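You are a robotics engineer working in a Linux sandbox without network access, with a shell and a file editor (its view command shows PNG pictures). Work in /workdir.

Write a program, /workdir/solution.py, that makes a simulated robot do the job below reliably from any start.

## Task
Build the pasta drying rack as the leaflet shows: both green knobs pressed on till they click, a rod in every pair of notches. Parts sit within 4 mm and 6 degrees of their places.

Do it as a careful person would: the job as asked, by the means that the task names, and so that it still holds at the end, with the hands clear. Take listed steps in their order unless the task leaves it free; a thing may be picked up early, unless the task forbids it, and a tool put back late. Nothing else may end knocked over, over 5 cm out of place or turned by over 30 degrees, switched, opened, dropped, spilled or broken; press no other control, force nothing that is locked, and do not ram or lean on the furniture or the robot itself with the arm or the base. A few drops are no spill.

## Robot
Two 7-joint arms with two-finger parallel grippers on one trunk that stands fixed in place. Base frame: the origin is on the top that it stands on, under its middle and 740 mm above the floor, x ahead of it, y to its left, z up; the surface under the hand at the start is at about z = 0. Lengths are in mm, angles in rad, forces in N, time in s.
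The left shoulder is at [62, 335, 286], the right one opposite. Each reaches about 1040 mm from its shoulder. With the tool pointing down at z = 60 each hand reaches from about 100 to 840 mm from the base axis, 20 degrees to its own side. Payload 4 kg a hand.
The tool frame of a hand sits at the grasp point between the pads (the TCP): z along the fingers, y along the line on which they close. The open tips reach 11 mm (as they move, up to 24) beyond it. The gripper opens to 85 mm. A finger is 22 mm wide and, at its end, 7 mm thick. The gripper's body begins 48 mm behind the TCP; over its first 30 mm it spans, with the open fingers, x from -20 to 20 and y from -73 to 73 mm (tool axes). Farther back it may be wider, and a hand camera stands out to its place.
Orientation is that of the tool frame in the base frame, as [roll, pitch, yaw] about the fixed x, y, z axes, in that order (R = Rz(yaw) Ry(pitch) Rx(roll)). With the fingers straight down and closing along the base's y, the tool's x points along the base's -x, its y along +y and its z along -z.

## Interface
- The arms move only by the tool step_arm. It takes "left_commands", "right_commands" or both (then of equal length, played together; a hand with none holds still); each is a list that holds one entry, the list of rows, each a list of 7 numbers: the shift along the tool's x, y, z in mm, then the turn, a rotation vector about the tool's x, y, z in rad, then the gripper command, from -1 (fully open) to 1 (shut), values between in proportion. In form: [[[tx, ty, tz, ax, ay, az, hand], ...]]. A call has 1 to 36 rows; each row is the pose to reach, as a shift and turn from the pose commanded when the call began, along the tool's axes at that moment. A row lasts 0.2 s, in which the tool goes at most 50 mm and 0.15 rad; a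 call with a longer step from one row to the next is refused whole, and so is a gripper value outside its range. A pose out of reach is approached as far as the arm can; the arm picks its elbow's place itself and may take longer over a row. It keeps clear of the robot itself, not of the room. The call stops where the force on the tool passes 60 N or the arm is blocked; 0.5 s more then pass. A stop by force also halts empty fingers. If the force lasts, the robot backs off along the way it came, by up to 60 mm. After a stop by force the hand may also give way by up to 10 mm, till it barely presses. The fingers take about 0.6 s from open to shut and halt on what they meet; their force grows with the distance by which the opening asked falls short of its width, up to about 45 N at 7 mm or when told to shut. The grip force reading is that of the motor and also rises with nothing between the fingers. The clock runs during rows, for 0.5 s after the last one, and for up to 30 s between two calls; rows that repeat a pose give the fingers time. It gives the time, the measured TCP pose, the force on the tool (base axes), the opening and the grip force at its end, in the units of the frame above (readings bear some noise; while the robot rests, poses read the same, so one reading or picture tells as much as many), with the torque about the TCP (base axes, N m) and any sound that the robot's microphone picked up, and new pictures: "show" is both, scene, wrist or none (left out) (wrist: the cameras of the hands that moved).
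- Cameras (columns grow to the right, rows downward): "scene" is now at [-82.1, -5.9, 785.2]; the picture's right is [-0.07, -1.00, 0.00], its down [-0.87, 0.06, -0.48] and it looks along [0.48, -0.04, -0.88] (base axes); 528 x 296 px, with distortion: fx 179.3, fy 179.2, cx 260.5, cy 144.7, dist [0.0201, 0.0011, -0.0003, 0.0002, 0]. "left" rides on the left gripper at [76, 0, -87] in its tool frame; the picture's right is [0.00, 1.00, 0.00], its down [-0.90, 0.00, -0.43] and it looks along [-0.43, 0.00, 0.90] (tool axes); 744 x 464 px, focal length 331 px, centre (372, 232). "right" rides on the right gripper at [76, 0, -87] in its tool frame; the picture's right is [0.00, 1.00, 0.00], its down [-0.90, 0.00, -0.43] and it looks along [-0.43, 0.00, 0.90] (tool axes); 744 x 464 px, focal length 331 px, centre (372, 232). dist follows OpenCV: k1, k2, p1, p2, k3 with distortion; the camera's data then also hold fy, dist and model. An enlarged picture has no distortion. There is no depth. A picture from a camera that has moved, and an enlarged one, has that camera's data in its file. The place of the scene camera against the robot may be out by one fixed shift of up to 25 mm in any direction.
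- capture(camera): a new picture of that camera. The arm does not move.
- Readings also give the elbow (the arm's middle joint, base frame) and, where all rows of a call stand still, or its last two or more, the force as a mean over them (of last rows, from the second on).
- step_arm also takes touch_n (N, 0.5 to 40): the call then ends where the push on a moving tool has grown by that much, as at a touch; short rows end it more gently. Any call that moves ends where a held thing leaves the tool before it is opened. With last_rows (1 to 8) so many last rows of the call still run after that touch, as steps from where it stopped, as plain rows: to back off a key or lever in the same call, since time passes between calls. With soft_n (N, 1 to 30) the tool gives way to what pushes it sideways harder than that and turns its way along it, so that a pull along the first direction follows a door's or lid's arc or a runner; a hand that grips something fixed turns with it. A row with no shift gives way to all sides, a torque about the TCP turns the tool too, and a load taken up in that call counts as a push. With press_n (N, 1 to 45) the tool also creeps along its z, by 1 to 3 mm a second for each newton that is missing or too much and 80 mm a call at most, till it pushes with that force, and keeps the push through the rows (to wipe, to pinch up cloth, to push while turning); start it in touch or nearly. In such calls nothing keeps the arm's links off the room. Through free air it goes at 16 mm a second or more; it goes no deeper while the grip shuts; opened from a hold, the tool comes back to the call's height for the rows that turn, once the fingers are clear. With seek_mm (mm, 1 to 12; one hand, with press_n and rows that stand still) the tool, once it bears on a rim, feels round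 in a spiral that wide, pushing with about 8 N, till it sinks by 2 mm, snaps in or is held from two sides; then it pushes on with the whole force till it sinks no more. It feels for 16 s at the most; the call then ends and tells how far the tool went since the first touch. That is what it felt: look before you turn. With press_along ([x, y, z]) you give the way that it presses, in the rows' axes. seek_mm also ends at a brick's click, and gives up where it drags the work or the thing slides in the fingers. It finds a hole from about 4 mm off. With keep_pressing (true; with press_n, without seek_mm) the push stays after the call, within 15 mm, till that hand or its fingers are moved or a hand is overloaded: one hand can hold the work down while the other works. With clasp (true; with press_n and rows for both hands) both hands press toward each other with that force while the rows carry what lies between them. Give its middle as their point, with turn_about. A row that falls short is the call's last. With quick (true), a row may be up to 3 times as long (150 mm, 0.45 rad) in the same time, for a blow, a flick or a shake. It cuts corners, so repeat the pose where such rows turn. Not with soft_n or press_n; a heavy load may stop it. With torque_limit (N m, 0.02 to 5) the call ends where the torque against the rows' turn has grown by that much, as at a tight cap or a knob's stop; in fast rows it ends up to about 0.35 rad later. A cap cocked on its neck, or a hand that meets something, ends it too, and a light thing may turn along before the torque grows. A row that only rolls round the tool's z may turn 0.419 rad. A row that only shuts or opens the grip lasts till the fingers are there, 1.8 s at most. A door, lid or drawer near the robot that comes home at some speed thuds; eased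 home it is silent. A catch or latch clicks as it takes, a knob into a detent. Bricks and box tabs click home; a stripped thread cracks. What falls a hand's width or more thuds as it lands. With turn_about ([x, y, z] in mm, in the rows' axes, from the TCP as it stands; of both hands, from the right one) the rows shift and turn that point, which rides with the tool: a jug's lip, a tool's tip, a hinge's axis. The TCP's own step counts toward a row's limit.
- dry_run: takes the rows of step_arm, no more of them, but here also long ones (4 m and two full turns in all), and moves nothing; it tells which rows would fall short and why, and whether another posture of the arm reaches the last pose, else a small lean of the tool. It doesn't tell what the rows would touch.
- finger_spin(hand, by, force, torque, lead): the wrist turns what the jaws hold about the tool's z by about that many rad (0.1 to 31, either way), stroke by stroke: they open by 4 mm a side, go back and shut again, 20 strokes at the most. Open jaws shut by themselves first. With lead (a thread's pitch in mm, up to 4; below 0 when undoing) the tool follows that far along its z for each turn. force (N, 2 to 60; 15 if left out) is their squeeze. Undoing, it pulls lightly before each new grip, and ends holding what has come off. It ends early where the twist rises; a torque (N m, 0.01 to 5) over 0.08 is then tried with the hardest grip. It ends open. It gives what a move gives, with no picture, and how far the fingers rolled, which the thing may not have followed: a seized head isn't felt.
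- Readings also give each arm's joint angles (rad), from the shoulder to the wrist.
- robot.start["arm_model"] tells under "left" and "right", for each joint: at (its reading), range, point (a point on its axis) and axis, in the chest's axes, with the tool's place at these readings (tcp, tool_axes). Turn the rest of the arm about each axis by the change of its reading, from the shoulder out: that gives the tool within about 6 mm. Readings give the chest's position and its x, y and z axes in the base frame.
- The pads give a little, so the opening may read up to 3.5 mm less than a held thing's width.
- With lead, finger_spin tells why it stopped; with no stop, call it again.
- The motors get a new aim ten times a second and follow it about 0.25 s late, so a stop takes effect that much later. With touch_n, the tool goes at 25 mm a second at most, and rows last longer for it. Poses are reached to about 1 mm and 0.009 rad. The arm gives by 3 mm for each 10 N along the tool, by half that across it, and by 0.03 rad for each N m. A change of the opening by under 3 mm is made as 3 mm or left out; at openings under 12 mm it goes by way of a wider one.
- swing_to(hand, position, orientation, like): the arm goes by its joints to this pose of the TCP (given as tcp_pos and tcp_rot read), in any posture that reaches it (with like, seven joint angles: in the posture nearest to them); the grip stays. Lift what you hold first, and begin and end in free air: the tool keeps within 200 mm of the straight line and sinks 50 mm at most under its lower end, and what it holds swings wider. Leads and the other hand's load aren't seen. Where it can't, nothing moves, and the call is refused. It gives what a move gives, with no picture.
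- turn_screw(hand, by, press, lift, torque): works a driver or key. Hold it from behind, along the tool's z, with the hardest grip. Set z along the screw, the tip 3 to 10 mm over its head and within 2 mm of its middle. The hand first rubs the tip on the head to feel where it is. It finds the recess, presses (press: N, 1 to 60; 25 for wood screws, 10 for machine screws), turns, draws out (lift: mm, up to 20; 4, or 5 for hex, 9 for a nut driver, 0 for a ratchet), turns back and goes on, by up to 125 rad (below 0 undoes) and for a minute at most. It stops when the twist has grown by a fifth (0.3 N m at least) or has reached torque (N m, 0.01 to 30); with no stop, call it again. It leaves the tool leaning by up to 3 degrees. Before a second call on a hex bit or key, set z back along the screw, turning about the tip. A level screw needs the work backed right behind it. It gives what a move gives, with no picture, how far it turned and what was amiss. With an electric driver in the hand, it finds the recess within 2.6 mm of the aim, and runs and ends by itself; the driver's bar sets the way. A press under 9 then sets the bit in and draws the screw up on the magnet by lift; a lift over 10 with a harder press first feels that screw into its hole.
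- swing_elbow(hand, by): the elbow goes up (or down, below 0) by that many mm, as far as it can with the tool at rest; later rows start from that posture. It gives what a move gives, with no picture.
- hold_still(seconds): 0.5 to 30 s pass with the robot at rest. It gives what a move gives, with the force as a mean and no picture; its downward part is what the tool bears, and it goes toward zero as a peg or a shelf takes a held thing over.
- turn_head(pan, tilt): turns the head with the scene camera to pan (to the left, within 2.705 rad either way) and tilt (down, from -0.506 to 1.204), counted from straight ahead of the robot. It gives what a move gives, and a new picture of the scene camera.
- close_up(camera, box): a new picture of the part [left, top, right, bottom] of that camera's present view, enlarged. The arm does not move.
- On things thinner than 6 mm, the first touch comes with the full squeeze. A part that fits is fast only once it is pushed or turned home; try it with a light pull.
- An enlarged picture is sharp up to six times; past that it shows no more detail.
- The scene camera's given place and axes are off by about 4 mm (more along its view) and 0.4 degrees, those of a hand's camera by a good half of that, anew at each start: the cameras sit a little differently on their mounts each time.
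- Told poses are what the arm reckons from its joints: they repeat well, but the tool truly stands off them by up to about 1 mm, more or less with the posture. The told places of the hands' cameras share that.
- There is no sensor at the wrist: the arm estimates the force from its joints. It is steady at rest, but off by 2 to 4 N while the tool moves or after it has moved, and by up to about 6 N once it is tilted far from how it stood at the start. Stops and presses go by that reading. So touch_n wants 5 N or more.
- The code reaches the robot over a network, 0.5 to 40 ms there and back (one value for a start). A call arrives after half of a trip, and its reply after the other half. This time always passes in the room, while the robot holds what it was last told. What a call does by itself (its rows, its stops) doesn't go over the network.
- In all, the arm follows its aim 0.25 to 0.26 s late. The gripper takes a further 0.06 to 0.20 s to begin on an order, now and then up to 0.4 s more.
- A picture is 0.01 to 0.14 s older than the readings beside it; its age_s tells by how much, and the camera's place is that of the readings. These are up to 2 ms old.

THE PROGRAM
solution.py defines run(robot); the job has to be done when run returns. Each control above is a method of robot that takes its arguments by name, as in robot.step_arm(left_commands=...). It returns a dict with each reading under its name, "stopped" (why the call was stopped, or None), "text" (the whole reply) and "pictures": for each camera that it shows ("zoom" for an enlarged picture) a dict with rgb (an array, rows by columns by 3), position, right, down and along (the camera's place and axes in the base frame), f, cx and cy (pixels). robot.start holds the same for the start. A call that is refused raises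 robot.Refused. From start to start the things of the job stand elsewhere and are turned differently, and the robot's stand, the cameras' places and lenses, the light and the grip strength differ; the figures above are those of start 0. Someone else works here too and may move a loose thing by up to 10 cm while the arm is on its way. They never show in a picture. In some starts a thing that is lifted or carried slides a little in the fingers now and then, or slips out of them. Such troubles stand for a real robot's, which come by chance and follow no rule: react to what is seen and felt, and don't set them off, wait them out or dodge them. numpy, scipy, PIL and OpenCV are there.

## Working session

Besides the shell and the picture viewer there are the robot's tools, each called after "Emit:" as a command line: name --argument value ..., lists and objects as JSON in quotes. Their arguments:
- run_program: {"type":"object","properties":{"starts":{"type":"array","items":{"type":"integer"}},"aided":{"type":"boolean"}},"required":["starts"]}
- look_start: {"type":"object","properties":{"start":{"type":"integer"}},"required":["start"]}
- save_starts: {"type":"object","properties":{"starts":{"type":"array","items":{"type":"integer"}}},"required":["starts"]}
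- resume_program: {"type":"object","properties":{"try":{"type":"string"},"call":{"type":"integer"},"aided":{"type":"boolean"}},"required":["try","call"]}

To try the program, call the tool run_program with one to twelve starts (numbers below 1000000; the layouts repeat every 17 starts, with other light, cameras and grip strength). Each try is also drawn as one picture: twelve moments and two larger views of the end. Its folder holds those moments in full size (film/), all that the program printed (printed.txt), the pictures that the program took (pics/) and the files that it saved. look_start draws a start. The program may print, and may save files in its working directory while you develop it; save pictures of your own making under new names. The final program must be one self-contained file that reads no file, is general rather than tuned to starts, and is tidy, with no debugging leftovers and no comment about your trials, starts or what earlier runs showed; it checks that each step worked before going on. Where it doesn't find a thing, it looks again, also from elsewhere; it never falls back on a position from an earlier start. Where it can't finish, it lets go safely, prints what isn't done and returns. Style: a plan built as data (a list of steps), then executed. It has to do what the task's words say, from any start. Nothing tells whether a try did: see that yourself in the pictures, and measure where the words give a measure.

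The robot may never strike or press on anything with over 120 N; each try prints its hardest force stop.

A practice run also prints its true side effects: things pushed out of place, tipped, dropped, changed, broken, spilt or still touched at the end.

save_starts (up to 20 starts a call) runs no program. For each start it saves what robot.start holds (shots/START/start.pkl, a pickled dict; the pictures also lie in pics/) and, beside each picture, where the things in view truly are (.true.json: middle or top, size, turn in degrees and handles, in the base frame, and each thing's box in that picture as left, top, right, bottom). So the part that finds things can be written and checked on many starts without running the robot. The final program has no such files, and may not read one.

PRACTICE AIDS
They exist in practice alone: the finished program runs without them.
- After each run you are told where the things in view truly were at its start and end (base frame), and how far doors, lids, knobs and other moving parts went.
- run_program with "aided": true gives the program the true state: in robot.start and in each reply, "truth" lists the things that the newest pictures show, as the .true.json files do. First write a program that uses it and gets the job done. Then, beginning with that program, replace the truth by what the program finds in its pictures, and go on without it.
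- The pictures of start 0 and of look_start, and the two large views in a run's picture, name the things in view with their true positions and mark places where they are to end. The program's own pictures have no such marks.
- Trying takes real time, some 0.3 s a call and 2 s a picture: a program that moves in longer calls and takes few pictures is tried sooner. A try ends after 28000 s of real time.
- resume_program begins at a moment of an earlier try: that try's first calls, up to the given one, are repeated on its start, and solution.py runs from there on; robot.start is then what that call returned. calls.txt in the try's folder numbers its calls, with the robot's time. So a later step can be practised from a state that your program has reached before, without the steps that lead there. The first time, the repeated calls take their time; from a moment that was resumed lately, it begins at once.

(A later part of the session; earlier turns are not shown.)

View /workdir/pics/ends035.png

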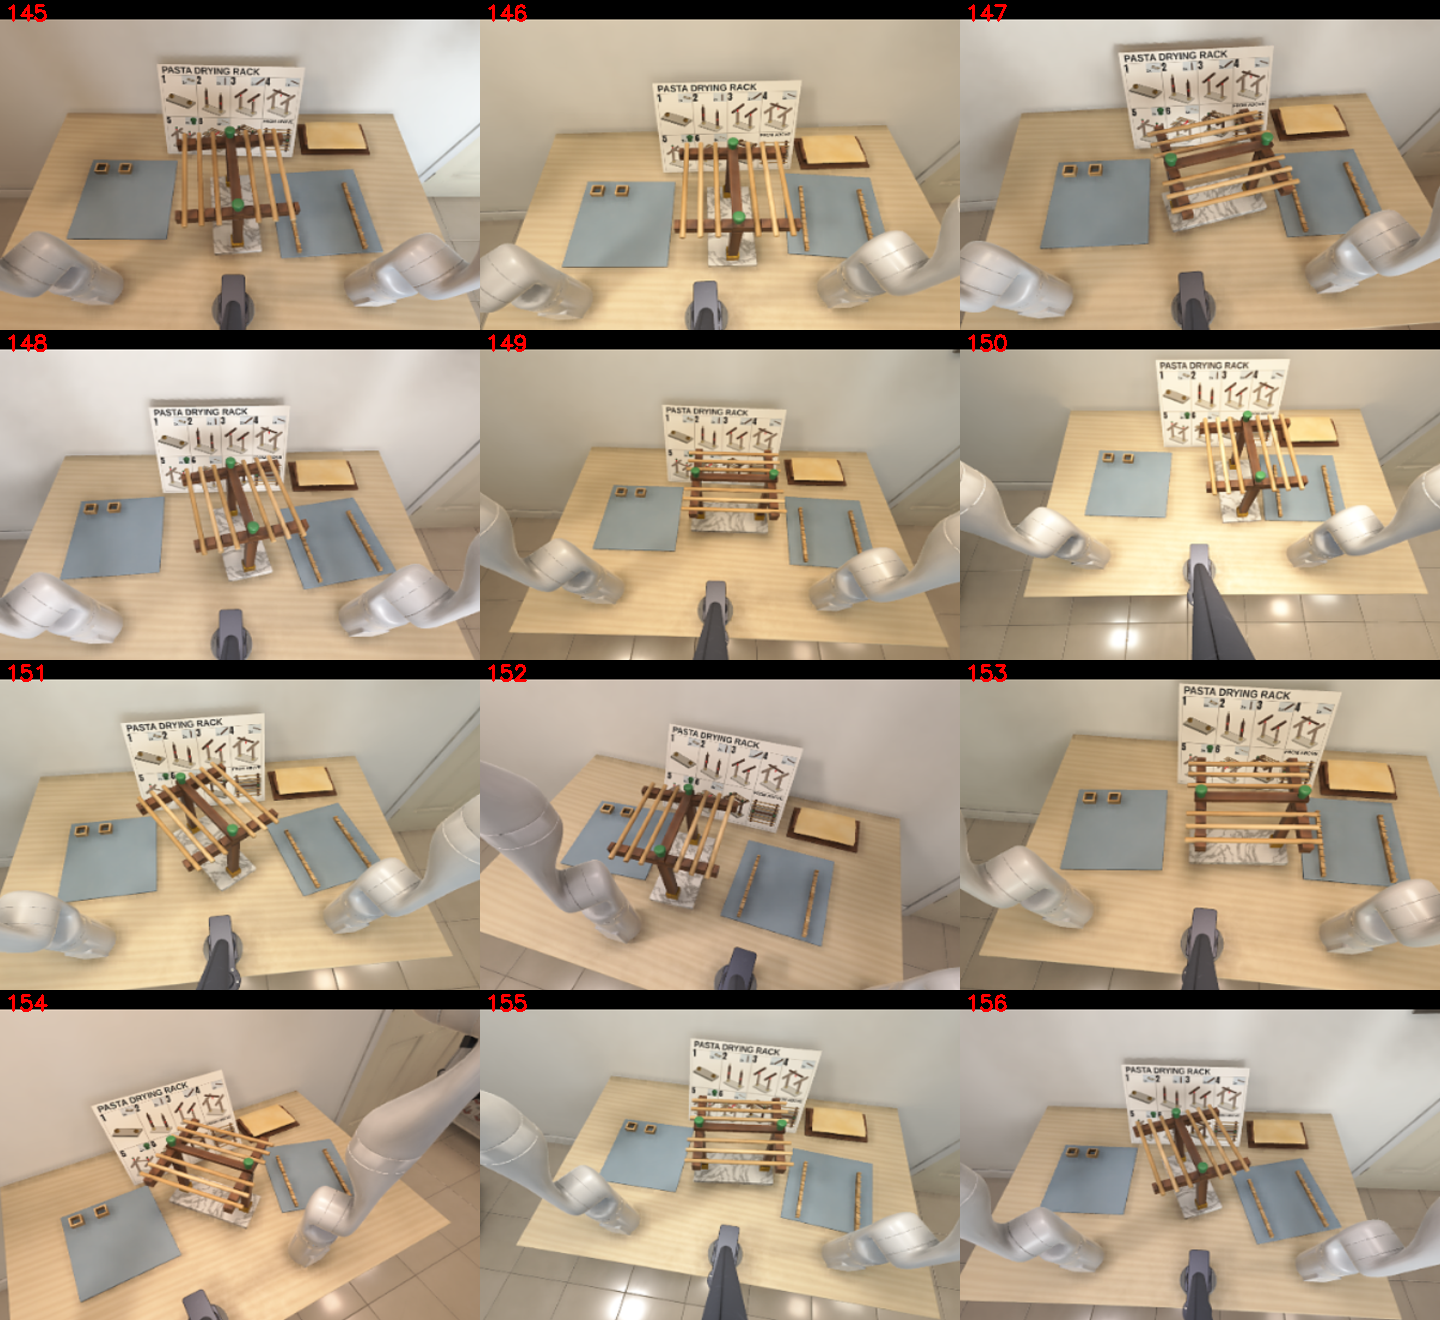

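View /workdir/runs/035_start155/film.png

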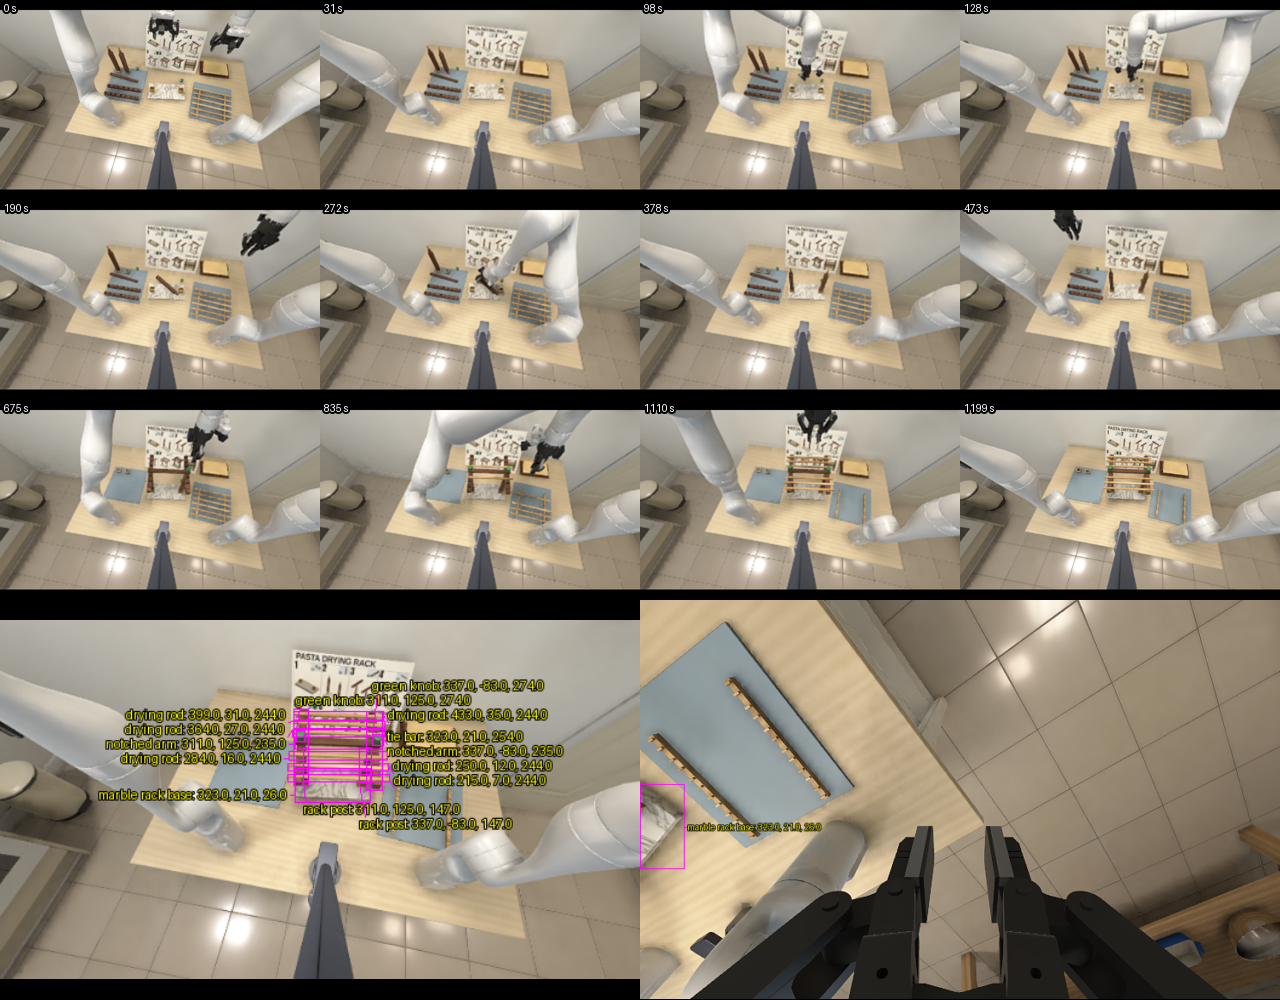

